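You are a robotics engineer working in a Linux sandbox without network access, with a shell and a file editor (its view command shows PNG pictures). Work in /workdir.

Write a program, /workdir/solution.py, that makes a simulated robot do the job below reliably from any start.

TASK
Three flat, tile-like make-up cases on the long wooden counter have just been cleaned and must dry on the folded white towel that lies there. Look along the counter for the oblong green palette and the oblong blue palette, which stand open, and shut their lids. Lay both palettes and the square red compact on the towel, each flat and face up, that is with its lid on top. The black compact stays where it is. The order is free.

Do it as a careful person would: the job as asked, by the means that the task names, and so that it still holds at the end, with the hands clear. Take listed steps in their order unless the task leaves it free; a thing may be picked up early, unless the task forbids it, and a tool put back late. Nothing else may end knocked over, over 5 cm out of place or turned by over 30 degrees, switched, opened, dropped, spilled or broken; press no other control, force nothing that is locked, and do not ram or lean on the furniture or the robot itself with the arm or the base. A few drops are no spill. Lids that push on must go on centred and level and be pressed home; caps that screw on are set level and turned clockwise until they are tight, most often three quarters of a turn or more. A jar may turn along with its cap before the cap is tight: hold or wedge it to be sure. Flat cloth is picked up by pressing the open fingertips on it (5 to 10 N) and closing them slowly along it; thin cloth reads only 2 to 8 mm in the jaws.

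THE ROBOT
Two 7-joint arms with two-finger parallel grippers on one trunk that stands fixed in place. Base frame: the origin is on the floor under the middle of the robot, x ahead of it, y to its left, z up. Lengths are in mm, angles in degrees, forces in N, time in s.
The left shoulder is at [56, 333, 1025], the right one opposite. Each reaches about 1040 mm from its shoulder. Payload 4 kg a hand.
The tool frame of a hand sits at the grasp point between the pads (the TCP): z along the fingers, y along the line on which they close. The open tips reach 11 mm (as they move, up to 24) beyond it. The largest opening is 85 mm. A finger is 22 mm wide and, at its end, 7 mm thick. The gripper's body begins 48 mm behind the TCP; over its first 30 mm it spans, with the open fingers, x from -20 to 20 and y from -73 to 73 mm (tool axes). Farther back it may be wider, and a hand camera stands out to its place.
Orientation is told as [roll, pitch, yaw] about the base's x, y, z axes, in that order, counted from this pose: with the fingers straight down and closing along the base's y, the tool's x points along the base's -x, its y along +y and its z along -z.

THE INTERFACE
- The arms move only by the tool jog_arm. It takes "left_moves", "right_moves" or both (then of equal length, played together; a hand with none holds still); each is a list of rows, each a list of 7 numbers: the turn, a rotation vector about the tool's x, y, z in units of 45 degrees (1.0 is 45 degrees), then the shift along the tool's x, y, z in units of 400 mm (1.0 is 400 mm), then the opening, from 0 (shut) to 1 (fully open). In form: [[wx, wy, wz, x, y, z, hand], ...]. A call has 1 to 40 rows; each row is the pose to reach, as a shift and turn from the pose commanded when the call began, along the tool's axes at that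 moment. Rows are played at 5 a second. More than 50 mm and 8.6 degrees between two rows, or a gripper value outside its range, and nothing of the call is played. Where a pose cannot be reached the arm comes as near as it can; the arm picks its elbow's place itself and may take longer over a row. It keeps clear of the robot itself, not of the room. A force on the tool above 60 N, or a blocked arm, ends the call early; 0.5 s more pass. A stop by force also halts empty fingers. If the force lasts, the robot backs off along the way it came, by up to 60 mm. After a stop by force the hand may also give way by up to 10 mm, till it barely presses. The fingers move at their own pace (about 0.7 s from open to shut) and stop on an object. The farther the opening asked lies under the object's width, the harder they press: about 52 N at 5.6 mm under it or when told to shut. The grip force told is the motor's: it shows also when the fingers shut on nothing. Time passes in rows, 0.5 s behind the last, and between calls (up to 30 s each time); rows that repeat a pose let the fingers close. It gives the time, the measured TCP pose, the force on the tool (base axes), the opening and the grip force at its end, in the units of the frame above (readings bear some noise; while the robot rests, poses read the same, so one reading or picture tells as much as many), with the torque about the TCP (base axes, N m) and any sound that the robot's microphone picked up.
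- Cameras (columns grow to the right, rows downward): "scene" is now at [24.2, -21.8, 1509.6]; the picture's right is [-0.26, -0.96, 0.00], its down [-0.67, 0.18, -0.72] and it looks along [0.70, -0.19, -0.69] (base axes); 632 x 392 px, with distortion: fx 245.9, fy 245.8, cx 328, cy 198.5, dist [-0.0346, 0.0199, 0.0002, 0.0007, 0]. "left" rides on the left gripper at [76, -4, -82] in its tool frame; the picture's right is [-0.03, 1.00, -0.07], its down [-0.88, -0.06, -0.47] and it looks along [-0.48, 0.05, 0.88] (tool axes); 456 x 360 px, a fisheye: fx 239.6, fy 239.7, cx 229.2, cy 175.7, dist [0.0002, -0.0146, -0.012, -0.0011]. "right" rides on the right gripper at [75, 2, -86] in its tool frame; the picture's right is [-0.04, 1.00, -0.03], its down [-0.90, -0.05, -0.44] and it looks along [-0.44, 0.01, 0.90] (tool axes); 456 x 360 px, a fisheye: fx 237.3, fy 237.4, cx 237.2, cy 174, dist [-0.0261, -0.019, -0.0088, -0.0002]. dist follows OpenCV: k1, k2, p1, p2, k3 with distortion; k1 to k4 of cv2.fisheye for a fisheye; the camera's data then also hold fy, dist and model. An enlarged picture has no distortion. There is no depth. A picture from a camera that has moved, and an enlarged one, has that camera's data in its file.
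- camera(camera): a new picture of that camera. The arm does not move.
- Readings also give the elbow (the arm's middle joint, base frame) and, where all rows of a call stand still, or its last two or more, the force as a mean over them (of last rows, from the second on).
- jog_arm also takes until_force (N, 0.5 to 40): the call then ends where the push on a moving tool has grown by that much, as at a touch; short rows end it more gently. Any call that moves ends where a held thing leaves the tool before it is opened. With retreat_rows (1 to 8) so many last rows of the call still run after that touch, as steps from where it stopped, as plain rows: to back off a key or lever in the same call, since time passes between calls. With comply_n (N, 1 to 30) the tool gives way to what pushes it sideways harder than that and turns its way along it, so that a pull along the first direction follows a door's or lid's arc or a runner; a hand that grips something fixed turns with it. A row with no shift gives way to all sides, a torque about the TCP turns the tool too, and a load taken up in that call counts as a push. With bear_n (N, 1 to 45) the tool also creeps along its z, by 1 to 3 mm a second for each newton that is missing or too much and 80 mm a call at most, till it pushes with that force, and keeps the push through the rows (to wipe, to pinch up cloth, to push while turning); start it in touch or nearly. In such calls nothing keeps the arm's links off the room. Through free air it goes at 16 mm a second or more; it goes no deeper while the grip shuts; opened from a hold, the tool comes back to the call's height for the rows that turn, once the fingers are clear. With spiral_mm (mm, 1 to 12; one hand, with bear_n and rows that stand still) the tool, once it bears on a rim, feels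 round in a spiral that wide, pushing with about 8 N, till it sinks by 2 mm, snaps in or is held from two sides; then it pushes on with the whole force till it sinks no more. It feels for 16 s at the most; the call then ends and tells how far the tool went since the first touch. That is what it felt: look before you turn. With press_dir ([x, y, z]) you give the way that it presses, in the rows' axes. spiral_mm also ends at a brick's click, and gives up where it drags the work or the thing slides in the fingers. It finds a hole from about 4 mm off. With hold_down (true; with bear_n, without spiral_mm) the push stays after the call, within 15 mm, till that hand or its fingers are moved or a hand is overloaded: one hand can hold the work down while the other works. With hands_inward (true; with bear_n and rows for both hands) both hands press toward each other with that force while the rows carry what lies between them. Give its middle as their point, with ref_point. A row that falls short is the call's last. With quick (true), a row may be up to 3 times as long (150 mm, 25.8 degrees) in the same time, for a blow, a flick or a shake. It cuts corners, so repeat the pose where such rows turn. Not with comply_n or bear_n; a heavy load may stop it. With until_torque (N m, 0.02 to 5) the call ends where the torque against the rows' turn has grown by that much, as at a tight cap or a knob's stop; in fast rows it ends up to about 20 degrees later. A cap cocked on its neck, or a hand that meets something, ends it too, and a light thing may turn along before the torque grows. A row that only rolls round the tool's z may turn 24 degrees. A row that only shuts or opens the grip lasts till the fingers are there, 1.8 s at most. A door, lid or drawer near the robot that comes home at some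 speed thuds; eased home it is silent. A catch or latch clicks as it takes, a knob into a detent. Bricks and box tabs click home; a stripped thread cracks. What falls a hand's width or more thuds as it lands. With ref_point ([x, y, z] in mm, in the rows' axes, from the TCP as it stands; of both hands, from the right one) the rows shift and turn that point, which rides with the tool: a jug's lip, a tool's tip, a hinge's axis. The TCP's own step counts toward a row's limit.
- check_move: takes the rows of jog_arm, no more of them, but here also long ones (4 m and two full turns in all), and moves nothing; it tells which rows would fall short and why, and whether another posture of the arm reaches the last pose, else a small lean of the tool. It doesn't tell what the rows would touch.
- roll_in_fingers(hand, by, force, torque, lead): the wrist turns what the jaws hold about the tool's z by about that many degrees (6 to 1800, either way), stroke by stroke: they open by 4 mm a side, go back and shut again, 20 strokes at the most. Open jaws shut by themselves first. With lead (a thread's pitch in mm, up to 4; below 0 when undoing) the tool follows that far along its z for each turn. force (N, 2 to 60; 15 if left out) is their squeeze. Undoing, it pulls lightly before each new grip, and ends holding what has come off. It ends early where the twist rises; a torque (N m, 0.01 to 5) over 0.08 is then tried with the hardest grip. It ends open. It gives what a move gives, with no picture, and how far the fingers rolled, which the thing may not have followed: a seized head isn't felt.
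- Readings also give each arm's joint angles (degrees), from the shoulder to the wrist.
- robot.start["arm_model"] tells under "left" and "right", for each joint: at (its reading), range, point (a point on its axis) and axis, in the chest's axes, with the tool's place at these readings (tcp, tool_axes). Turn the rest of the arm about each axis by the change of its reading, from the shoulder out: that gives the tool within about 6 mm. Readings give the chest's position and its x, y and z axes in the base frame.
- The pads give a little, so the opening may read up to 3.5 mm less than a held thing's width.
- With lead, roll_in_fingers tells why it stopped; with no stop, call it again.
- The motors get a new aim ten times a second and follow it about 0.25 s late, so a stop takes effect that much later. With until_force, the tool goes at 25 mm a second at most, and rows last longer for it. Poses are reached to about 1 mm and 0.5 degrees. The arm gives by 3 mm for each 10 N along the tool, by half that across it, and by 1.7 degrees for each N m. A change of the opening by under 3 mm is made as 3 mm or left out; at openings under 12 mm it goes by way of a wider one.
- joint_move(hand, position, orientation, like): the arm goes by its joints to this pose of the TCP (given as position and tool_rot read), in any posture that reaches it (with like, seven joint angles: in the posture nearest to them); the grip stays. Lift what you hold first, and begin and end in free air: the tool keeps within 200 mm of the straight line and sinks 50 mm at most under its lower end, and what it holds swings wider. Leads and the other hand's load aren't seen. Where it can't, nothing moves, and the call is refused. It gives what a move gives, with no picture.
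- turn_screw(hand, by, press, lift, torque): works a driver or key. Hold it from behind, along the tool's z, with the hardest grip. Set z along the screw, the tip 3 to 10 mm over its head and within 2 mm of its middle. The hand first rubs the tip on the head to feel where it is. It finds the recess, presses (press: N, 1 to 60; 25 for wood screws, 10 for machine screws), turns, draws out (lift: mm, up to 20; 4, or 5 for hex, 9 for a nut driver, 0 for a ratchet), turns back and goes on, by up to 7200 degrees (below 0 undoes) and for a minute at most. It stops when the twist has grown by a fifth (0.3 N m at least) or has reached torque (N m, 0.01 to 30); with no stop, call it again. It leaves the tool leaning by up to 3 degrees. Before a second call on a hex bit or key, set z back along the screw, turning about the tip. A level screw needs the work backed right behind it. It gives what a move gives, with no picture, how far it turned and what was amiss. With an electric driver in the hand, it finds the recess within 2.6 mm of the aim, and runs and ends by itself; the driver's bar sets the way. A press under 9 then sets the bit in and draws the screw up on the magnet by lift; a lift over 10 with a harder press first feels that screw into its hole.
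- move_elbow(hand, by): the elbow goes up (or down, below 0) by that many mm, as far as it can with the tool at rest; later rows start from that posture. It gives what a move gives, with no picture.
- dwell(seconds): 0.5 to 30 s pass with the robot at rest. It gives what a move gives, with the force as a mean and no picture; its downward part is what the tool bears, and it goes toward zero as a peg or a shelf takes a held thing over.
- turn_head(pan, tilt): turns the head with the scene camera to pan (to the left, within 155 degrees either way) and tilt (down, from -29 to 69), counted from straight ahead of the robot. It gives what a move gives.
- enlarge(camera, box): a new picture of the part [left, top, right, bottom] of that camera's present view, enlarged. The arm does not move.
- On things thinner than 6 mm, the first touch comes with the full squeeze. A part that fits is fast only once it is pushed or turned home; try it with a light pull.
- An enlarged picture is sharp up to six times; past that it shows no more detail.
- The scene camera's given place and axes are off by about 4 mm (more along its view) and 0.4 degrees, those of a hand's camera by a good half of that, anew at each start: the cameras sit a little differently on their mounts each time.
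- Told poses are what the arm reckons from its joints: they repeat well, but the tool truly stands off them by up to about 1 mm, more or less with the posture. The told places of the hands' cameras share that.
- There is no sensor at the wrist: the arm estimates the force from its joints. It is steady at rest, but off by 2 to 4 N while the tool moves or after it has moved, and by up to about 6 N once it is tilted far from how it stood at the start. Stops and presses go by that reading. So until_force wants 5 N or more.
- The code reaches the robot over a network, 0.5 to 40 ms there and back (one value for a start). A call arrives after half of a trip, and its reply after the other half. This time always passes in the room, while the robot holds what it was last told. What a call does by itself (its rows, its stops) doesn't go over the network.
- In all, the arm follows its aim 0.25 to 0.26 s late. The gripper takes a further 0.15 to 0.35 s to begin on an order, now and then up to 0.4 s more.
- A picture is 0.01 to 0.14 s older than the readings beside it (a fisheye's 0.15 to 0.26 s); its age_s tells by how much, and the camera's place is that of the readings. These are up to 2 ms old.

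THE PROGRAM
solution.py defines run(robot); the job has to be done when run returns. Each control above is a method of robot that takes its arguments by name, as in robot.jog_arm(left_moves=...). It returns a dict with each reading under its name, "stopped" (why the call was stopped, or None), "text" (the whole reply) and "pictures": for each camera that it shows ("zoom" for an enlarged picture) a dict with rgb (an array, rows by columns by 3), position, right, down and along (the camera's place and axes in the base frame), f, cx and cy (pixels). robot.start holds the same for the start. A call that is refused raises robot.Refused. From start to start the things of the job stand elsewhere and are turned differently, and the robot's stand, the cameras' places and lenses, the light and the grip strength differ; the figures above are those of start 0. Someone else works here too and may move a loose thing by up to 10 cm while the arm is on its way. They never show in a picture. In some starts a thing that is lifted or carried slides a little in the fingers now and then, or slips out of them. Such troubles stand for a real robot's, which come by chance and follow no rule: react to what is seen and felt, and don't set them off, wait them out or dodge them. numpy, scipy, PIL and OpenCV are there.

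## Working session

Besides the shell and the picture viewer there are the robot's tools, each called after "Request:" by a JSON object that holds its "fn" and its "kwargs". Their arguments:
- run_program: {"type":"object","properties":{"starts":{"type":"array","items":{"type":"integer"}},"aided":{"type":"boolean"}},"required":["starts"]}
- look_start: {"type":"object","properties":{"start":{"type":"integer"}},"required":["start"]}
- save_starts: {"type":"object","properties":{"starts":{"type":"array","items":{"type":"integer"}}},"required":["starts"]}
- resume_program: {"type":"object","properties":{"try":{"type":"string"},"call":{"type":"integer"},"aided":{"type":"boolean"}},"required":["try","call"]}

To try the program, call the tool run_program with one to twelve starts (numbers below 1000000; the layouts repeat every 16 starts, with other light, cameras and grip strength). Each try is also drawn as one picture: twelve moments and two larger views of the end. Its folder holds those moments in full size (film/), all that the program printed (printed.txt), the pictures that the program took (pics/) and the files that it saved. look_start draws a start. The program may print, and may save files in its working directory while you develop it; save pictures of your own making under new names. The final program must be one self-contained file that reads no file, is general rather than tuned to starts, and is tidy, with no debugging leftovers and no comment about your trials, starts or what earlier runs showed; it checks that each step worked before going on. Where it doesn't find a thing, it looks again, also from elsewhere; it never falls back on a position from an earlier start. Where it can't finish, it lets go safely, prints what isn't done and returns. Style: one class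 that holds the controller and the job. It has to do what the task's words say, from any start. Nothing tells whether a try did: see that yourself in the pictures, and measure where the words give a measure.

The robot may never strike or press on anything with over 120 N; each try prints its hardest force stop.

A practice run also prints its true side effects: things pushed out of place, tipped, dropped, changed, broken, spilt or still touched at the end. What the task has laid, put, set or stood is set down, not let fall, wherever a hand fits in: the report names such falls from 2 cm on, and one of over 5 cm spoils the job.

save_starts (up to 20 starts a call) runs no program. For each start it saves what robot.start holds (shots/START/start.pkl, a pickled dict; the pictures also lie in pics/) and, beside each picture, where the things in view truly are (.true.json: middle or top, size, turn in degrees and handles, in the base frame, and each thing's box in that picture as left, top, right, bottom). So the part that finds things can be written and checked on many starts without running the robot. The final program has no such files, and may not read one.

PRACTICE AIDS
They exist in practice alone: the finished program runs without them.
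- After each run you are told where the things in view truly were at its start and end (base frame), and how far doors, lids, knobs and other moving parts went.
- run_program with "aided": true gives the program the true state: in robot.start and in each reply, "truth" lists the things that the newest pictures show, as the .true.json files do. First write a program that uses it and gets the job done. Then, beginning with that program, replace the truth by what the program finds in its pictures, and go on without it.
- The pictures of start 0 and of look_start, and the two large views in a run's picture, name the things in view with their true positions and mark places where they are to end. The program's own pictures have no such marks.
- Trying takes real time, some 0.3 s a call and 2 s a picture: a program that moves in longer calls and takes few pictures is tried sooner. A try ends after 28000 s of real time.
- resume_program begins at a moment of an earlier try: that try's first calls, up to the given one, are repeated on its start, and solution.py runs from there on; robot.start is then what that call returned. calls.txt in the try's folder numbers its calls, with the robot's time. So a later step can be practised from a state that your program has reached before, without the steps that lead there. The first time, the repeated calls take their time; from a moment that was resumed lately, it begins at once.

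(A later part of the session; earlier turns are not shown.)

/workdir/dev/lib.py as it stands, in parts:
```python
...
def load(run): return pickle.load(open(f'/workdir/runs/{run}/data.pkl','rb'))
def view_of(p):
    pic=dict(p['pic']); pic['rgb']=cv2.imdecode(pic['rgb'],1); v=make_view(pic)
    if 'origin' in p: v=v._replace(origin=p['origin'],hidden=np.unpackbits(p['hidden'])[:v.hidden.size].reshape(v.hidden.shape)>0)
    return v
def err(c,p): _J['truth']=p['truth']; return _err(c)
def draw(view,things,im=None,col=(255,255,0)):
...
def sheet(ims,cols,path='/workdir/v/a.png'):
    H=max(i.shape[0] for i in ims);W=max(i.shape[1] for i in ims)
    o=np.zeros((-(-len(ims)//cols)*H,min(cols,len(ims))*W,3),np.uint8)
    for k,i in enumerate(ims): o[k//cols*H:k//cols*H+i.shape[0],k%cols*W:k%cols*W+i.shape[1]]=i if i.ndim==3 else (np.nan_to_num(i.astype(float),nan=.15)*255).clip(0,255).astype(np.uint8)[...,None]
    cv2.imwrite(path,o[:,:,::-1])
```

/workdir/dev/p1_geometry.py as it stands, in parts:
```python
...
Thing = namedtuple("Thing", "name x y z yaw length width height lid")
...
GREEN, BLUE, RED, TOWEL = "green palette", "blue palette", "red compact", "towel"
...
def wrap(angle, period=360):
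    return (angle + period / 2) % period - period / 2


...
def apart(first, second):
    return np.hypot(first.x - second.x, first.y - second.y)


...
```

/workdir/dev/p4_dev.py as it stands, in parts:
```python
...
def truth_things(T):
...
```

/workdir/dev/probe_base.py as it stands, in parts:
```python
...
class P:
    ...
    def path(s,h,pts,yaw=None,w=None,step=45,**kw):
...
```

Request:
{"fn": "run_program", "kwargs": {"starts": [0,1,2,4,5,6,7,14], "aided": true}}

```text
start 0: the program ran to its end; ended at 348 s after 187 calls; force stops 0; side effects: none; picture: runs/010_start0/film.png
truly, at the start (base frame, mm): green eye shadow palette lid middle [583.0, 275.0, 877.0], turned to 104.2 degrees (shut 0.0, open 115.0); eye shadow palette middle [586.0, 238.0, 846.0], turned 4.0 degrees; folded bath towel middle [668.0, -128.0, 886.0]; blue eye shadow palette lid middle [694.0, 296.0, 879.0], turned to 92.9 degrees (shut 0.0, open 115.0); eye shadow palette middle [724.0, 307.0, 846.0], turned 110.0 degrees; powder compact middle [621.0, -479.0, 847.0], turned 97.0 degrees
truly, at the end (base frame, mm): green eye shadow palette lid middle [662.0, -25.0, 940.0], turned to 3.9 degrees (shut 0.0, open 115.0); eye shadow palette middle [662.0, -25.0, 931.0], turned -1.0 degrees; folded bath towel middle [668.0, -128.0, 886.0]; blue eye shadow palette lid middle [660.0, -129.0, 940.0], turned to 3.9 degrees (shut 0.0, open 115.0); eye shadow palette middle [660.0, -129.0, 932.0], turned 179.0 degrees; powder compact middle [658.0, -235.0, 931.0], turned 179.0 degrees
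truly, parts that move: green eye shadow palette lid turns from 0 (shut) to 115 (open) degrees: 104.2 at the start, 3.8 to 104.2 on the way, 3.9 at the end; blue eye shadow palette lid turns from 0 (shut) to 115 (open) degrees: 92.9 at the start, 3.8 to 97.2 on the way, 3.9 at the end; red powder compact lid turns from 0 (shut) to 115 (open) degrees: -0 at the start, -0 to -0 on the way, -0 at the end; black powder compact lid turns from 0 (shut) to 115 (open) degrees: -0 at the start, -0 to -0 on the way, -0 at the end; grooming counter second top drawer slides from 0 (shut) to 480 (open) mm: 0 at the start, 0 to 0 on the way, 0 at the end; grooming counter third top drawer slides from 0 (shut) to 480 (open) mm: 0 at the start, 0 to 0 on the way, 0 at the end; straightener arm turns from 9 (shut) to 0 (open) degrees: 9 at the start, 9 to 9 on the way, 9 at the end; nail lamp tray slides from 0 (shut) to 110 (open) mm: 0 at the start, 0 to 0 on the way, 0 at the end
clock 347.7 calls 187 pics 35

start 1: the program ran to its end; ended at 546 s after 275 calls; force stops 0; side effects: none; picture: runs/010_start1/film.png
truly, at the start (base frame, mm): green eye shadow palette lid middle [567.0, 140.0, 871.0], turned to 100.0 degrees (shut 0.0, open 115.0); eye shadow palette middle [572.0, 177.0, 837.0], turned 173.0 degrees; folded bath towel middle [658.0, -64.0, 877.0]; blue eye shadow palette lid middle [551.0, 471.0, 871.0], turned to 100.0 degrees (shut 0.0, open 115.0); eye shadow palette middle [589.0, 470.0, 837.0], turned 89.0 degrees; powder compact middle [724.0, -367.0, 837.0], turned 50.0 degrees; practice nail stand middle [767.0, 401.0, 847.0], turned 40.0 degrees; practice nail stand middle [762.0, 510.0, 847.0], turned 99.0 degrees; powder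 brush middle [789.0, 644.0, 912.0], turned 105.0 degrees; nail gel brush middle [804.0, 639.0, 901.0], turned 81.0 degrees; brush pot middle [792.0, 632.0, 876.0], turned 105.0 degrees; hairbrush middle [806.0, 205.0, 849.0], turned 94.0 degrees
truly, at the end (base frame, mm): green eye shadow palette lid middle [677.0, 45.0, 924.0], turned to -0.0 degrees (shut 0.0, open 115.0); eye shadow palette middle [677.0, 45.0, 917.0], turned -173.0 degrees; folded bath towel middle [659.0, -64.0, 876.0]; blue eye shadow palette lid middle [551.0, 471.0, 871.0], turned to 100.0 degrees (shut 0.0, open 115.0); eye shadow palette middle [589.0, 470.0, 837.0], turned 89.0 degrees; powder compact middle [664.0, -174.0, 919.0], turned -172.0 degrees
truly, parts that move: green eye shadow palette lid turns from 0 (shut) to 115 (open) degrees: 100 at the start, -0 to 100 on the way, -0 at the end; blue eye shadow palette lid turns from 0 (shut) to 115 (open) degrees: 100 at the start, 100 to 100 on the way, 100 at the end; red powder compact lid turns from 0 (shut) to 115 (open) degrees: -0 at the start, -0 to -0 on the way, -0 at the end; black powder compact lid turns from 0 (shut) to 115 (open) degrees: -0 at the start, -0 to -0 on the way, -0 at the end; straightener arm turns from 9 (shut) to 0 (open) degrees: 9 at the start, 9 to 9 on the way, 9 at the end; roller set switch turns from 0 (shut) to 16 (open) degrees: -0 at the start, -0 to -0 on the way, -0 at the end; grooming counter third top drawer slides from 0 (shut) to 480 (open) mm: 0 at the start, 0 to 0 on the way, 0 at the end; straightener switch slides from 0 (shut) to 18 (open) mm: 0 at the start, 0 to 0 on the way, 0 at the end
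green palette: the hand did not arrive (out of reach)
blue palette: the hand did not arrive (out of reach)
red compact: the hand did not arrive (out of reach)
blue palette: the hand did not arrive (out of reach)
blue palette: the hand did not arrive (out of reach)
blue palette: the hand did not arrive (out of reach)
blue palette: the hand did not arrive (out of reach)
blue palette: the hand did not arrive (out of reach)
blue palette: the hand did not arrive (out of reach)
blue palette: the hand did not arrive (out of reach)
blue palette: the hand did not arrive (out of reach)
blue palette: the hand did not arrive (out of reach)
blue palette: the hand did not arrive (out of reach)
blue palette: the hand did not arrive (out of reach)
blue palette: the hand did not arrive (out of reach)
blue palette: the hand did not arrive (out of reach)
blue palette: the hand did not arrive (out of reach)
blue palette: the hand did not arrive (out of reach)
blue palette: the hand did not arrive (out of reach)
blue palette: the hand did not arrive (out of reach)
blue palette: the hand did not arrive (out of reach)
blue palette: the hand did not arrive (out of reach)
blue palette: the hand did not arrive (out of reach)
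blue palette: the hand did not arrive (out of reach)
blue palette: the hand did not arrive (out of reach)
blue palette: the hand did not arrive (out of reach)
blue palette: the hand did not arrive (out of reach)
blue palette: the hand did not arrive (out of reach)
blue palette: the hand did not arrive (out of reach)
blue palette: the hand did not arrive (out of reach)
blue palette: the hand did not arrive (out of reach)
Not done: the blue palette does not lie shut on the towel.
clock 546.2 calls 275 pics 69

start 2: the program ran to its end; ended at 314 s after 180 calls; force stops 0; side effects: none; picture: runs/010_start2/film.png
truly, at the start (base frame, mm): green eye shadow palette lid middle [569.0, 108.0, 867.0], turned to 111.2 degrees (shut 0.0, open 115.0); eye shadow palette middle [586.0, 71.0, 837.0], turned 26.0 degrees; folded bath towel middle [650.0, -197.0, 877.0]; blue eye shadow palette lid middle [675.0, 385.0, 867.0], turned to 114.9 degrees (shut 0.0, open 115.0); eye shadow palette middle [709.0, 360.0, 837.0], turned 54.0 degrees; powder compact middle [707.0, -525.0, 838.0], turned -167.0 degrees
truly, at the end (base frame, mm): green eye shadow palette lid middle [662.0, -98.0, 925.0], turned to -0.0 degrees (shut 0.0, open 115.0); eye shadow palette middle [662.0, -97.0, 918.0], turned -3.0 degrees; folded bath towel middle [650.0, -198.0, 875.0]; blue eye shadow palette lid middle [639.0, -187.0, 924.0], turned to -0.0 degrees (shut 0.0, open 115.0); eye shadow palette middle [639.0, -187.0, 917.0], turned -3.0 degrees; powder compact middle [650.0, -307.0, 919.0], turned -3.0 degrees; black powder compact lid middle [626.0, -644.0, 846.0], turned to -0.0 degrees (shut 0.0, open 115.0); powder compact middle [627.0, -644.0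, 838.0], turned -94.0 degrees
truly, parts that move: green eye shadow palette lid turns from 0 (shut) to 115 (open) degrees: 111.2 at the start, -0 to 111.2 on the way, -0 at the end; blue eye shadow palette lid turns from 0 (shut) to 115 (open) degrees: 114.9 at the start, -0 to 114.9 on the way, -0 at the end; black powder compact lid turns from 0 (shut) to 115 (open) degrees: -0 at the start, -0 to -0 on the way, -0 at the end; red powder compact lid turns from 0 (shut) to 115 (open) degrees: -0 at the start, -0 to -0 on the way, -0 at the end; straightener arm turns from 9 (shut) to 0 (open) degrees: 9 at the start, 9 to 9 on the way, 9 at the end; roller set switch turns from 0 (shut) to 16 (open) degrees: -0 at the start, -0 to -0 on the way, -0 at the end; grooming counter third top drawer slides from 0 (shut) to 480 (open) mm: 0 at the start, 0 to 0 on the way, 0 at the end; grooming counter second top drawer slides from 0 (shut) to 480 (open) mm: 0 at the start, 0 to 0 on the way, 0 at the end
red compact: the hand did not arrive (stopped in row 5 (right hand): the held thing left the tool; the commanded pose is now the measured one)
clock 314.2 calls 180 pics 35

start 4: the program ran to its end; ended at 873 s after 405 calls; force stops 0; side effects: none; picture: runs/010_start4/film.png
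truly, at the start (base frame, mm): green eye shadow palette lid middle [603.0, 228.0, 870.0], turned to 114.1 degrees (shut 0.0, open 115.0); eye shadow palette middle [643.0, 212.0, 840.0], turned 69.0 degrees; folded bath towel middle [612.0, -158.0, 880.0]; blue eye shadow palette lid middle [667.0, 587.0, 873.0], turned to 97.3 degrees (shut 0.0, open 115.0); eye shadow palette middle [698.0, 601.0, 840.0], turned 114.0 degrees; powder compact middle [535.0, -410.0, 840.0], turned 18.0 degrees
truly, at the end (base frame, mm): green eye shadow palette lid middle [603.0, 228.0, 870.0], turned to 114.1 degrees (shut 0.0, open 115.0); eye shadow palette middle [643.0, 212.0, 840.0], turned 69.0 degrees; folded bath towel middle [612.0, -158.0, 879.0]; blue eye shadow palette lid middle [622.0, -49.0, 932.0], turned to -0.0 degrees (shut 0.0, open 115.0); eye shadow palette middle [622.0, -49.0, 926.0], turned 169.0 degrees; powder compact middle [618.0, -259.0, 924.0], turned -11.0 degrees
truly, parts that move: green eye shadow palette lid turns from 0 (shut) to 115 (open) degrees: 114.1 at the start, 114.1 to 114.1 on the way, 114.1 at the end; blue eye shadow palette lid turns from 0 (shut) to 115 (open) degrees: 97.3 at the start, -0 to 97.4 on the way, -0 at the end; red powder compact lid turns from 0 (shut) to 115 (open) degrees: -0 at the start, -0 to -0 on the way, -0 at the end; nail lamp short key slides from 0 (shut) to 3 (open) mm: -0 at the start, -0 to -0 on the way, -0 at the end; black powder compact lid turns from 0 (shut) to 115 (open) degrees: -0 at the start, -0 to -0 on the way, -0 at the end; ultrasonic cleaner lid turns from 0 (shut) to 105 (open) degrees: -0 at the start, -0 to -0 on the way, -0 at the end; grooming counter second top drawer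 slides from 0 (shut) to 480 (open) mm: 0 at the start, 0 to 0 on the way, 0 at the end; grooming counter third top drawer slides from 0 (shut) to 480 (open) mm: 0 at the start, 0 to 0 on the way, 0 at the end
green palette: the fingers missed the lid
green palette: the fingers missed the lid
green palette: the fingers missed the lid
green palette: the fingers missed the lid
green palette: the fingers missed the lid
green palette: the fingers missed the lid
green palette: the fingers missed the lid
green palette: the fingers missed the lid
green palette: the fingers missed the lid
green palette: the fingers missed the lid
green palette: the fingers missed the lid
green palette: the fingers missed the lid
green palette: the fingers missed the lid
green palette: the fingers missed the lid
green palette: the fingers missed the lid
green palette: the fingers missed the lid
green palette: the fingers missed the lid
green palette: the fingers missed the lid
green palette: the fingers missed the lid
green palette: the fingers missed the lid
green palette: the fingers missed the lid
Not done: the green palette does not lie shut on the towel.
clock 872.8 calls 405 pics 79

start 5: the program ran to its end; ended at 527 s after 302 calls; force stops 0; side effects: none; picture: runs/010_start5/film.png
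truly, at the start (base frame, mm): green eye shadow palette lid middle [589.0, 353.0, 887.0], turned to 100.0 degrees (shut 0.0, open 115.0); eye shadow palette middle [572.0, 318.0, 851.0], turned -26.0 degrees; folded bath towel middle [651.0, -85.0, 891.0]; blue eye shadow palette lid middle [549.0, 421.0, 885.0], turned to 109.7 degrees (shut 0.0, open 115.0); eye shadow palette middle [532.0, 463.0, 851.0], turned -159.0 degrees; powder compact middle [755.0, -336.0, 852.0], turned 101.0 degrees
truly, at the end (base frame, mm): green eye shadow palette lid middle [632.0, 16.0, 935.0], turned to -0.0 degrees (shut 0.0, open 115.0); eye shadow palette middle [632.0, 16.0, 928.0], turned 3.0 degrees; folded bath towel middle [651.0, -85.0, 889.0]; blue eye shadow palette lid middle [633.0, 16.0, 949.0], turned to -0.0 degrees (shut 0.0, open 115.0); eye shadow palette middle [633.0, 16.0, 942.0], turned -177.0 degrees; powder compact middle [645.0, -191.0, 936.0], turned -177.0 degrees
truly, parts that move: green eye shadow palette lid turns from 0 (shut) to 115 (open) degrees: 100 at the start, -0 to 100 on the way, -0 at the end; blue eye shadow palette lid turns from 0 (shut) to 115 (open) degrees: 109.7 at the start, -0 to 110 on the way, -0 at the end; nail lamp long key slides from 0 (shut) to 3 (open) mm: -0 at the start, -0 to -0 on the way, -0 at the end; nail lamp tray slides from 0 (shut) to 110 (open) mm: 0 at the start, 0 to 0 on the way, 0 at the end; red powder compact lid turns from 0 (shut) to 115 (open) degrees: -0 at the start, -0 to -0 on the way, -0 at the end; black powder compact lid turns from 0 (shut) to 115 (open) degrees: -0 at the start, -0 to -0 on the way, -0 at the end; straightener arm turns from 9 (shut) to 0 (open) degrees: 9 at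 the start, 9 to 9 on the way, 9 at the end; grooming counter second top drawer slides from 0 (shut) to 480 (open) mm: 0 at the start, 0 to 0 on the way, 0 at the end
blue palette: the hand did not arrive (stopped in row 11 (left hand): the held thing left the tool; the commanded pose is now the measured one)
blue palette: the hand did not arrive (stopped in row 19 (left hand): the held thing left the tool; the commanded pose is now the measured one)
Not done: the green palette does not lie shut on the towel.
clock 527.1 calls 302 pics 71

start 6: the program ran to its end; ended at 267 s after 150 calls; force stops 0; side effects: none; picture: runs/010_start6/film.png
truly, at the start (base frame, mm): green eye shadow palette lid middle [596.0, 345.0, 884.0], turned to 93.4 degrees (shut 0.0, open 115.0); eye shadow palette middle [562.0, 345.0, 849.0], turned -90.0 degrees; folded bath towel middle [621.0, -139.0, 889.0]; blue eye shadow palette lid middle [686.0, 327.0, 885.0], turned to 89.0 degrees (shut 0.0, open 115.0); eye shadow palette middle [706.0, 352.0, 849.0], turned 142.0 degrees; powder compact middle [557.0, -454.0, 850.0], turned 178.0 degrees; practice nail stand middle [786.0, 419.0, 859.0], turned 105.0 degrees; powder brush middle [810.0, 564.0, 924.0], turned 113.0 degrees; brush pot middle [815.0, 553.0, 888.0], turned 113.0 degrees; nail gel brush middle [826.0, 562.0, 913.0], turned 89.0 degrees; practice nail stand middle [794.0, 317.0, 859.0], turned 113.0 degrees; hairbrush middle [768.0, 159.0, 861.0], turned 137.0 degrees
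truly, at the end (base frame, mm): green eye shadow palette lid middle [638.0, -37.0, 933.0], turned to -0.0 degrees (shut 0.0, open 115.0); eye shadow palette middle [637.0, -36.0, 926.0], turned -173.0 degrees; folded bath towel middle [622.0, -139.0, 885.0]; blue eye shadow palette lid middle [631.0, -129.0, 932.0], turned to -0.0 degrees (shut 0.0, open 115.0); eye shadow palette middle [631.0, -129.0, 925.0], turned -173.0 degrees; powder compact middle [623.0, -246.0, 919.0], turned 7.0 degrees
truly, parts that move: green eye shadow palette lid turns from 0 (shut) to 115 (open) degrees: 93.4 at the start, -0 to 93.4 on the way, -0 at the end; blue eye shadow palette lid turns from 0 (shut) to 115 (open) degrees: 89 at the start, -0 to 91.3 on the way, -0 at the end; red powder compact lid turns from 0 (shut) to 115 (open) degrees: -0 at the start, -0 to -0 on the way, -0 at the end; black powder compact lid turns from 0 (shut) to 115 (open) degrees: -0 at the start, -0 to -0 on the way, -0 at the end; grooming counter second top drawer slides from 0 (shut) to 480 (open) mm: 0 at the start, 0 to 0 on the way, 0 at the end; nail lamp tray slides from 0 (shut) to 110 (open) mm: 0 at the start, 0 to 0 on the way, 0 at the end; grooming counter third top drawer slides from 0 (shut) to 480 (open) mm: 0 at the start, 0 to 0 on the way, 0 at the end; straightener arm turns from 9 (shut) to 0 (open) degrees: 9 at the start, 9 to 9 on the way, 9 at the end
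clock 267.0 calls 150 pics 32

start 7: the program ran to its end; ended at 300 s after 169 calls; force stops 1, the hardest at 61 N; side effects: none; picture: runs/010_start7/film.png
truly, at the start (base frame, mm): green eye shadow palette lid middle [580.0, 116.0, 868.0], turned to 97.4 degrees (shut 0.0, open 115.0); eye shadow palette middle [547.0, 124.0, 836.0], turned -103.0 degrees; folded bath towel middle [688.0, -158.0, 876.0]; blue eye shadow palette lid middle [725.0, 459.0, 868.0], turned to 97.1 degrees (shut 0.0, open 115.0); eye shadow palette middle [699.0, 481.0, 836.0], turned -130.0 degrees; powder compact middle [624.0, -488.0, 837.0], turned -149.0 degrees; practice nail stand middle [781.0, 426.0, 846.0], turned 72.0 degrees; practice nail stand middle [811.0, 316.0, 846.0], turned 137.0 degrees; hairbrush middle [808.0, 157.0, 848.0], turned 138.0 degrees; powder brush middle [814.0, 575.0, 911.0], turned 97.0 degrees; brush pot middle [815.0, 563.0, 875.0], turned 97.0 degrees; nail gel brush middle [828.0, 568.0, 900.0], turned 73.0 degrees
truly, at the end (base frame, mm): green eye shadow palette lid middle [700.0, -56.0, 928.0], turned to -0.0 degrees (shut 0.0, open 115.0); eye shadow palette middle [700.0, -56.0, 921.0], turned 6.0 degrees; folded bath towel middle [688.0, -158.0, 875.0]; blue eye shadow palette lid middle [694.0, -177.0, 928.0], turned to -0.0 degrees (shut 0.0, open 115.0); eye shadow palette middle [694.0, -177.0, 921.0], turned 155.0 degrees; powder compact middle [667.0, -268.0, 922.0], turned -25.0 degrees
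truly, parts that move: green eye shadow palette lid turns from 0 (shut) to 115 (open) degrees: 97.4 at the start, -0 to 97.4 on the way, -0 at the end; blue eye shadow palette lid turns from 0 (shut) to 115 (open) degrees: 97.1 at the start, -0 to 97.1 on the way, -0 at the end; red powder compact lid turns from 0 (shut) to 115 (open) degrees: -0 at the start, -0 to -0 on the way, -0 at the end; black powder compact lid turns from 0 (shut) to 115 (open) degrees: -0 at the start, -0 to -0 on the way, -0 at the end; grooming counter third top drawer slides from 0 (shut) to 480 (open) mm: 0 at the start, 0 to 0 on the way, 0 at the end; grooming counter second top drawer slides from 0 (shut) to 480 (open) mm: 0 at the start, 0 to 0 on the way, 0 at the end; nail lamp tray slides from 0 (shut) to 110 (open) mm: 0 at the start, 0 to 0 on the way, 0 at the end; straightener arm turns from 9 (shut) to 0 (open) degrees: 9 at the start, 9 to 9 on the way, 9 at the end
clock 300.0 calls 169 pics 35

start 14: the program ran to its end; ended at 349 s after 201 calls; force stops 0; side effects: none; picture: runs/010_start14/film.png
truly, at the start (base frame, mm): green eye shadow palette lid middle [626.0, 159.0, 871.0], turned to 103.3 degrees (shut 0.0, open 115.0); eye shadow palette middle [587.0, 154.0, 837.0], turned -82.0 degrees; folded bath towel middle [660.0, -177.0, 877.0]; blue eye shadow palette lid middle [750.0, 524.0, 868.0], turned to 115.0 degrees (shut 0.0, open 115.0); eye shadow palette middle [795.0, 515.0, 837.0], turned 79.0 degrees; powder compact middle [602.0, -499.0, 838.0], turned 73.0 degrees
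truly, at the end (base frame, mm): green eye shadow palette lid middle [662.0, -72.0, 930.0], turned to -0.0 degrees (shut 0.0, open 115.0); eye shadow palette middle [662.0, -71.0, 923.0], turned -6.0 degrees; folded bath towel middle [660.0, -177.0, 877.0]; blue eye shadow palette lid middle [651.0, -174.0, 930.0], turned to -0.0 degrees (shut 0.0, open 115.0); eye shadow palette middle [651.0, -174.0, 923.0], turned -6.0 degrees; powder compact middle [659.0, -278.0, 923.0], turned 174.0 degrees
truly, parts that move: green eye shadow palette lid turns from 0 (shut) to 115 (open) degrees: 103.3 at the start, -0 to 103.3 on the way, -0 at the end; blue eye shadow palette lid turns from 0 (shut) to 115 (open) degrees: 115 at the start, -0 to 115 on the way, -0 at the end; red powder compact lid turns from 0 (shut) to 115 (open) degrees: -0 at the start, -0 to -0 on the way, -0 at the end; black powder compact lid turns from 0 (shut) to 115 (open) degrees: -0 at the start, -0 to -0 on the way, -0 at the end; grooming counter third top drawer slides from 0 (shut) to 480 (open) mm: 0 at the start, 0 to 0 on the way, 0 at the end; nail lamp tray slides from 0 (shut) to 110 (open) mm: 0 at the start, 0 to 0 on the way, 0 at the end; grooming counter second top drawer slides from 0 (shut) to 480 (open) mm: 0 at the start, 0 to 0 on the way, 0 at the end; straightener arm turns from 9 (shut) to 0 (open) degrees: 9 at the start, 9 to 9 on the way, 9 at the end
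green palette: it is no longer where it was
green palette: the hand did not arrive (stopped in row 12 (left hand): the held thing left the tool; the commanded pose is now the measured one)
clock 349.4 calls 201 pics 41
```

```bash
cd /workdir; cat > dev/lg.sh <<'E'
#!/bin/bash
# lg.sh run from to
awk -v a=$2 -v b=$3 '{n=substr($2,2)+0; if(n>=a&&n<=b) print}' /workdir/runs/$1/log.txt | sed 's/stopped in row/row/; s/ (left hand)//; s/ (right hand)//; s/, / /g; s/the force on the tool changed.*asked/FORCE/; s/; the comm[a-z ]*//; s/   */ /g' | cut -c1-${4:-190}
E
chmod +x dev/lg.sh; grep -n "press_lid" runs/010_start0/log.txt | cut -c1-60; dev/lg.sh 010_start0 49 54; echo; grep -m2 -B2 "!!" runs/010_start1/log.txt | cut -c1-170; echo; grep -B2 -A1 "STOP" runs/010_start7/log.txt | grep -B2 -A1 "above\|60 N\|61" | grep -v "^--" | grep "STOP" | grep -v "changed by" | cut -c1-250
```

```text
56:  95.8 #54 p13 press_lid gre(586 235 843 y4 W55.8 l48) ->
71: 117.4 #65 p14 press_lid gre(585 232 843 y4 W56.5 l0) -> 
114: 175.1 #96 p19 press_lid blu(721 304 843 y109 W56.1 l0) 
142: 221.9 #117 p21 press_lid blu(723 304 843 y150 W55.6 l48
157: 246.7 #128 p22 press_lid blu(727 303 843 y150 W56.9 l0)
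 81.5 #49 p13 jog l 3 [595.4 262.1 920.4] [0.1 0.4 -176.1] F [-0.2 1.6 -1.1] w 0.0 q [5 37 -4 78 3 65 -13] 
 84.3 #50 p13 jog l 11 15 [597.3 226.9 886.0] [0.0 -0.1 -176.1] F [0.2 0.1 0.2] w 0.0 q [9 40 -4 78 3 62 -17] 
 87.1 #51 p13 jog l 17 14 [596.9 226.8 881.2] [0.0 0.0 -175.7] F [-1.3 -0.4 1.3] w 0.0 q [9 41 -4 79 3 61 -17] STOP row 11: FORCE; the 
 90.2 #52 p13 jog l 20 26 [596.8 226.8 881.2] [0.0 0.0 -175.6] F [-2.0 0.9 0.6] w 0.0 q [9 41 -4 79 3 61 -17] STOP row 13: FORCE; the 
 94.5 #53 p13 jog l 27 40 [598.0 226.8 881.0] [0.1 0.0 -175.9] F [-1.9 2.0 5.1] w 0.0 q [9 41 -4 79 3 61 -17] STOP row 19: FORCE; the 
 95.8 #54 p13 jog l 4 [597.7 226.5 919.6] [0.1 0.0 -176.0] F [-1.0 0.0 -0.7] w 0.0 q [9 38 -4 76 2 66 -17] 
 95.8 #54 p13 press_lid gre(586 235 843 y4 W55.8 l48) -> None 

 125.8 #70 p16 lay_on_towel gre(568 190 828 y172 W60.6 l0) -> None 
 127.0 #71 p16   jog l 9  [622.9, 34.1, 985.3] [0.1, 22.2, -172.9] F [-0.4, -0.4, 0.1] w 85.3 q [67, 75, 116, 74, 96, -96, -175]  
 127.0 #71 p16 !! find the hand did not arrive (out of reach)
 128.3 #72 p16   jog l 4  [607.7, 31.6, 1018.4] [-0.5, 21.9, -173.7] F [0.3, 0.4, -0.2] w 85.3 q [67, 73, 120, 72, 97, -101, -175]  
 129.1 #73 p16   jog l 13  [606.7, 30.7, 1028.4] [-0.6, 22.0, -174.2] F [0.6, -0.5, 0.3] w 85.3 q [67, 73, 121, 71, 97, -102, -175]  
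 129.1 #73 p16 !! find the hand did not arrive (out of reach)

  91.5 #53 p13   jog l 17 40 [560.4, 109.6, 856.2] [-0.4, -0.1, 96.8] F [-2.3, 0.9, 3.8] w 0.0 q [14, 44, -18, 80, 15, 58, 48] STOP stopped in row 13 (left hand): the force on the tool passed its limit at 61 N (the reading 
```

```bash
cd /workdir && grep "jog l" runs/010_start1/log.txt | head -42 | sed 's/   */ /g; s/, / /g; s/F \[[^]]*\]//; s/STOP.*/STOP/' | cut -c1-130; head -3 runs/010_start1/calls.txt; python3 -c "
import pickle
for s in range(16):
    d=pickle.load(open(f'shots/{s}/start.pkl','rb')); print(s,[round(q) for q in d['left_joint angles']],[round(q) for q in d['right_joint angles']])" | head -8
```

```text
 19.7 #3 p-1 jog l 12 [521.7 365.4 1092.1] [-0.1 -0.3 -180.0]  w 85.3 q [-11 22 -10 72 4 88 2] 
 20.4 #4 p-1 jog l 1 [520.3 365.5 1095.1] [-0.1 0.2 -179.9]  w 85.3 q [-11 21 -10 72 4 87 2] 
 22.3 #7 p1 jog l 5 [620.7 364.3 1094.4] [-0.1 -0.2 -180.0]  w 85.3 q [-7 37 -8 46 5 98 1] 
 23.0 #8 p1 jog l 1 [620.8 365.5 1095.5] [-0.1 -0.1 -179.9]  w 85.3 q [-7 37 -8 46 5 98 1] 
 27.1 #10 p2 jog l 14 [280.5 645.5 1117.5] [0.1 0.3 179.8]  w 85.3 q [-51 10 5 83 -1 88 56] 
 27.9 #11 p2 jog l 1 [280.9 645.6 1119.5] [0.1 0.2 179.9]  w 85.3 q [-51 10 5 82 -1 88 56] 
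 54.3 #28 p9 jog l 10 [491.2 442.1 1053.0] [0.2 20.1 -165.9]  w 85.3 q [-24 6 -10 103 1 51 0] 
 55.0 #29 p9 jog l 1 [490.0 442.7 1052.8] [-0.3 20.2 -166.0]  w 85.3 q [-24 6 -10 103 2 51 -1] 
 60.1 #31 p10 jog l 8 [474.9 210.0 1053.1] [0.0 19.9 163.3]  w 85.3 q [-7 5 -24 104 3 52 -2] 
 60.9 #32 p10 jog l 1 [474.5 210.5 1052.5] [0.1 19.9 163.4]  w 85.3 q [-7 5 -24 104 3 51 -2] 
 62.6 #34 p11 jog l 3 [467.2 209.6 1052.2] [0.1 19.9 163.0]  w 85.3 q [-7 4 -24 105 2 51 -1] 
 63.4 #35 p11 jog l 1 [467.2 210.6 1052.5] [-0.1 20.4 162.9]  w 85.3 q [-7 4 -24 106 2 51 -1] 
 67.8 #37 p12 jog l 8 [488.6 146.8 939.1] [1.8 35.7 173.3]  w 28.6 q [38 13 8 128 63 11 -83] 
 68.6 #38 p12 jog l 1 [489.8 148.9 939.5] [2.3 36.3 173.6]  w 28.6 q [40 13 11 129 66 10 -86] 
 69.6 #40 p13 jog l 1 [501.1 145.7 924.9] [2.4 35.8 173.6]  w 28.6 q [42 16 15 128 71 7 -91] 
 71.9 #41 p13 jog l 9 6.0 [521.5 143.1 898.9] [2.4 35.8 174.1]  w 28.6 q [62 26 44 127 76 -8 -99] 
 74.0 #42 p13 jog l 4 [521.2 143.1 899.8] [2.3 35.8 174.1]  w 4.8 q [62 26 44 127 76 -8 -99] 
 77.4 #43 p13 jog l 14 [523.9 202.9 886.2] [49.2 25.9 -161.2]  w 5.1 q [18 40 43 133 75 -74 -82] 
 78.7 #44 p13 jog l 4 [524.0 203.2 886.1] [49.2 25.9 -161.2]  w 5.1 q [18 40 43 133 75 -74 -82] 
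 80.8 #45 p13 jog l 4 [524.0 203.3 886.3] [49.2 25.8 -161.1]  w 18.7 q [18 40 43 133 75 -74 -82] 
 82.2 #46 p13 jog l 4 [497.4 235.2 912.9] [48.7 26.0 -161.3]  w 18.7 q [14 34 46 135 84 -74 -83] 
 86.1 #47 p13 jog l 17 [576.0 158.4 932.0] [-0.1 -0.1 172.2]  w 0.0 q [49 48 61 77 139 -79 -161] 
 86.9 #48 p13 jog l 1 [575.8 157.8 934.0] [-0.1 -0.1 172.7]  w 0.0 q [49 47 61 76 139 -79 -161] 
 88.0 #49 p13 jog l 3 [576.1 158.3 908.0] [-0.1 -0.1 172.7]  w 0.0 q [49 49 60 79 138 -76 -160] 
 91.0 #50 p13 jog l 11 15 [581.4 196.7 872.8] [-0.1 0.0 172.2]  w 0.0 q [45 51 59 83 136 -72 -153] 
 92.9 #51 p13 jog l 18 14 [581.1 197.0 872.8] [0.0 0.1 172.2]  w 0.0 q [45 51 59 83 135 -71 -153] STOP
 96.2 #52 p13 jog l 24 26 [581.3 197.6 870.4] [0.2 0.3 172.2]  w 0.0 q [45 51 59 84 135 -71 -152] STOP
 97.5 #53 p13 jog l 4 [581.1 197.1 910.0] [0.2 0.3 172.2]  w 0.0 q [45 48 61 81 137 -75 -154] 
 100.0 #54 p13 jog l 9 [465.3 216.9 1052.0] [-0.2 19.9 163.7]  w 85.3 q [94 16 98 108 154 -57 -152] 
 100.8 #55 p13 jog l 1 [464.8 217.5 1052.8] [0.2 20.0 163.9]  w 85.3 q [95 16 99 108 154 -57 -151] 
 103.4 #57 p14 jog l 7 [522.1 196.1 888.5] [0.0 21.8 172.2]  w 85.3 q [65 37 69 118 118 -39 -132] 
 104.2 #58 p14 jog l 1 [521.6 195.6 888.7] [0.0 21.8 172.6]  w 85.3 q [66 37 69 118 118 -39 -132] 
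 105.2 #60 p15 jog l 2 [537.0 195.8 863.5] [-0.2 22.3 172.0]  w 85.3 q [61 40 64 117 112 -37 -127] 
 107.4 #61 p15 jog l 11 6.0 [537.0 196.0 847.3] [0.0 22.3 172.1]  w 85.3 q [59 41 61 118 108 -35 -124] STOP
 108.7 #62 p15 jog l 11 6.0 [537.1 195.5 847.3] [-0.1 22.3 172.0]  w 85.3 q [59 41 61 118 108 -35 -124] STOP
 109.4 #63 p15 jog l 1 [537.0 195.0 856.6] [0.1 21.8 172.6]  w 85.3 q [60 41 63 117 111 -36 -127] 
 111.5 #64 p15 jog l 4 [536.9 194.6 856.5] [0.0 21.8 172.5]  w 60.5 q [60 41 63 117 111 -36 -127] 
 118.2 #65 p15 jog l 17 [644.4 39.8 960.8] [0.0 21.7 -172.9]  w 60.5 q [64 76 113 72 95 -94 -176] 
 121.7 #68 p16 jog l 8 8 [644.0 39.2 933.6] [0.2 22.5 -172.4]  w 60.5 q [65 81 115 76 91 -94 -175] 
 124.2 #69 p16 jog l 4 [643.1 38.6 930.5] [0.2 22.3 -172.4]  w 77.2 q [65 81 114 76 91 -94 -175] 
 125.8 #70 p16 jog l 5 [624.2 35.9 977.1] [0.2 22.3 -172.5]  w 77.2 q [66 77 118 75 94 -98 -175] 
 127.0 #71 p16 jog l 9 [622.9 34.1 985.3] [0.1 22.2 -172.9]  w 85.3 q [67 75 116 74 96 -96 -175] 
1 11.6 s joint_move
2 16.6 s joint_move
3 19.7 s jog_arm
0 [-55, 5, 0, 92, 0, 83, -125] [6, 19, -31, 79, 10, 84, 143]
1 [9, 18, 30, 80, -9, 84, -159] [49, 20, 4, 69, -1, 91, 135]
2 [-3, 9, -26, 83, 4, 89, 157] [36, 10, -2, 75, 0, 95, 142]
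3 [124, -34, 68, 92, 32, 100, 126] [46, 20, 0, 75, 0, 86, 134]
4 [-15, -1, 0, 86, 0, 95, -164] [49, 23, 2, 78, -1, 79, 133]
5 [2, 1, 14, 81, 0, 98, -168] [47, 21, 1, 79, 0, 80, 134]
6 [25, 16, 56, 88, -13, 83, -148] [23, 24, -17, 70, 7, 87, 141]
7 [-46, 39, -85, 82, 39, 93, 145] [42, 15, 0, 78, 0, 86, 138]
```

```bash
cd /workdir && dev/lg.sh 010_start7 50 54 260; echo; for s in 0 1 2 4 5 6 7 14; do echo -n "$s: "; grep "  jog" runs/010_start$s/log.txt | grep -i "click" | awk '{printf "%s:%s ", $2,$7}'; echo; done
```

```text
 82.1 #50 p13 jog l 11 15 [561.3 109.8 876.0] [0.1 -0.1 96.2] F [0.5 0.3 0.5] w 0.0 q [13 43 -19 78 14 61 50] 
 86.0 #51 p13 jog l 17 14 [560.3 109.2 856.2] [0.0 0.0 96.8] F [-0.4 2.4 6.9] w 0.0 q [14 44 -18 80 15 58 48] 
 88.5 #52 p13 jog l 10 26 [560.2 109.2 856.1] [-0.3 0.0 96.8] F [-8.0 6.5 30.1] w 0.0 q [14 44 -18 80 15 58 48] 
 91.5 #53 p13 jog l 17 40 [560.4 109.6 856.2] [-0.4 -0.1 96.8] F [-2.3 0.9 3.8] w 0.0 q [14 44 -18 80 15 58 48] STOP row 13: the force on the tool passed its limit at 61 N (the reading 
 92.8 #54 p13 jog l 4 [561.5 108.9 895.8] [-0.6 0.1 96.7] F [0.0 0.9 -1.9] w 0.0 q [13 41 -19 78 14 63 49] 
 92.8 #54 p13 press_lid gre(569 121 834 y277 W54.4 l48) -> None 

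0: 
1: #52:26 
2: #51:14 #92:14 
4: #55:26 
5: #51:14 #90:14 
6: #51:14 #90:14 
7: #66:26 #109:26 
14: #54:14 #140:14 
```

```bash
cd /workdir && cat > dev/bad.py <<'E'
exec(open('/workdir/dev/lib.py').read())
ims=[]; R={}
for run in sorted(os.path.basename(r) for a in sys.argv[1:] for r in glob.glob('/workdir/runs/'+a+'*')):
    d=load(run); last=None
    for i,p in enumerate(d['pics']):
        for kind,g,r,c in p['fits']:
            c=Thing(*c); t=truth_things(p['truth']).get(c.name)
            if kind=='fit_towel':
                if i<9: print(run,'%.2f'%r,err(c,p),np.round(d['edge'],2))
                continue
            if t is None or apart(t,Thing(*g))>120: R.setdefault('false',[]).append(r); continue
            m=360 if t.lid>10 else (90 if c.name==RED else 180)
            bad=apart(c,t)>3.5 or abs(wrap(c.yaw-t.yaw,m))>3 or abs(c.lid-t.lid)>5
            R.setdefault((kind,bad),[]).append(r)
            if (bad or r<.55) and last!=(c.name,kind,round(c.x/20)) and sum(x[0]==run for x in ims)<4:
                last=(c.name,kind,round(c.x/20)); print('   ',len(ims),run,i,kind,'%.2f'%r,err(c,p)); v=view_of(p)
                ims.append((run,cv2.resize(draw(v,[c]),(330,330),interpolation=cv2.INTER_AREA)))
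for k,v in R.items(): print(k,len(v),np.round(np.percentile(v,[0,10,50,100]),2))
if ims: sheet([x[1] for x in ims[:16]],4)
E
python3 dev/bad.py 010
```

```text
010_start0 0.98 tow err(-9.1 -1.7 1.1 y-0.9 W-22.4 l0.0/0) L0.0 top-2.3 [ 5.1566e+02 -1.0000e-02]
    0 010_start0 10 fit_case 0.98 blu err(-2.9 -2.7 1.1 y-0.9 W0.3 l-92.9/93)
010_start1 0.92 tow err(10.4 -0.5 -5.5 y-0.7 W-4.3 l0.0/0) L2.8 top-8.1 [ 4.927e+02 -9.000e-02]
    1 010_start1 9 fit_case 1.00 red err(3.0 1.8 -5.5 y0.4 W0.6 l0.0/-0)
    2 010_start1 10 fit_case 0.78 blu err(0.4 -5.1 -5.5 y-0.8 W-3.9 l5.5/100)
    3 010_start1 34 fit_case 1.00 red err(3.6 0.2 -5.5 y0.6 W0.8 l0.0/-0)
010_start14 0.97 tow err(-7.2 3.7 5.2 y-0.8 W-25.7 l0.0/0) L-6.9 top1.7 [5.3317e+02 7.0000e-02]
    4 010_start14 11 fit_case 1.00 blu err(4.1 -2.7 5.2 y0.0 W-0.4 l0.3/115)
    5 010_start14 12 fit_case 1.00 gre err(2.6 -3.7 5.2 y0.0 W-0.6 l1.8/103)
    6 010_start14 14 track_case 0.99 gre err(-0.8 -4.4 5.2 y0.0 W-0.6 l-0.4/103)
    7 010_start14 15 fit_case 0.99 gre err(2.3 -4.5 5.2 y0.0 W0.5 l0.0/-0)
010_start2 0.97 tow err(4.0 -5.0 -3.5 y-0.8 W-17.2 l0.0/0) L5.1 top-6.5 [5.13e+02 7.00e-02]
    8 010_start2 11 fit_case 0.93 gre err(-1.4 3.4 -3.5 y-0.3 W-1.2 l-0.5/111)
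    9 010_start2 17 fit_case 1.00 gre err(-1.8 4.4 -1.5 y1.1 W-2.2 l0.0/-0)
010_start4 0.98 tow err(8.3 3.7 -0.9 y-0.7 W-17.1 l0.0/0) L0.5 top-4.0 [5.0666e+02 5.0000e-02]
    10 010_start4 10 fit_case 0.97 blu err(-1.3 -0.4 -0.9 y0.5 W0.0 l-97.3/97)
010_start5 0.96 tow err(-9.1 -2.4 2.6 y-1.0 W-22.1 l0.0/0) L-3.3 top-1.1 [ 5.0516e+02 -1.0000e-01]
    11 010_start5 10 fit_case 0.98 blu err(3.7 -1.6 2.6 y0.3 W0.8 l0.5/110)
    12 010_start5 11 fit_case 0.99 gre err(3.2 -2.3 2.6 y-0.1 W0.3 l1.1/100)
    13 010_start5 13 track_case 0.86 gre err(2.2 -3.1 2.6 y-0.4 W-0.2 l0.2/100)
    14 010_start5 14 fit_case 1.00 gre err(2.9 -2.8 2.6 y0.2 W1.2 l0.0/-0)
010_start6 0.96 tow err(6.9 -4.1 -6.0 y-0.2 W-16.9 l0.0/0) L6.3 top-9.0 [486.71   0.  ]
    15 010_start6 10 fit_case 0.93 blu err(-3.6 2.5 -6.0 y-0.1 W-0.4 l-89.0/89)
    16 010_start6 15 track_case 1.00 gre err(-3.3 -3.0 -6.0 y0.2 W-1.1 l0.0/-0)
    17 010_start6 17 fit_case 1.00 gre err(-2.5 3.4 1.0 y0.3 W-3.0 l0.0/-0)
    18 010_start6 19 track_case 0.97 blu err(3.1 2.6 -6.0 y0.1 W-2.9 l2.0/89)
010_start7 0.97 tow err(3.2 -4.8 1.6 y-0.6 W-18.0 l0.0/0) L1.7 top-1.5 [ 5.2365e+02 -1.0000e-01]
    19 010_start7 14 fit_case 0.43 gre err(-21.7 -7.2 1.6 y2.8 W-2.0 l-48.4/48)
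    20 010_start7 15 fit_case 0.82 gre err(2.5 -1.5 1.6 y-179.9 W-1.4 l8.7/48)
    21 010_start7 23 fit_case 1.00 blu err(1.9 -3.0 1.6 y-0.3 W0.6 l0.0/-0)
('fit_case', np.False_) 116 [0.84 0.88 0.99 1.  ]
('fit_case', np.True_) 50 [0.   0.78 0.99 1.  ]
('track_case', np.False_) 30 [0.6  0.93 0.99 1.  ]
false 62 [0.   0.42 0.63 0.68]
('track_case', np.True_) 12 [0.   0.75 0.98 1.  ]
```

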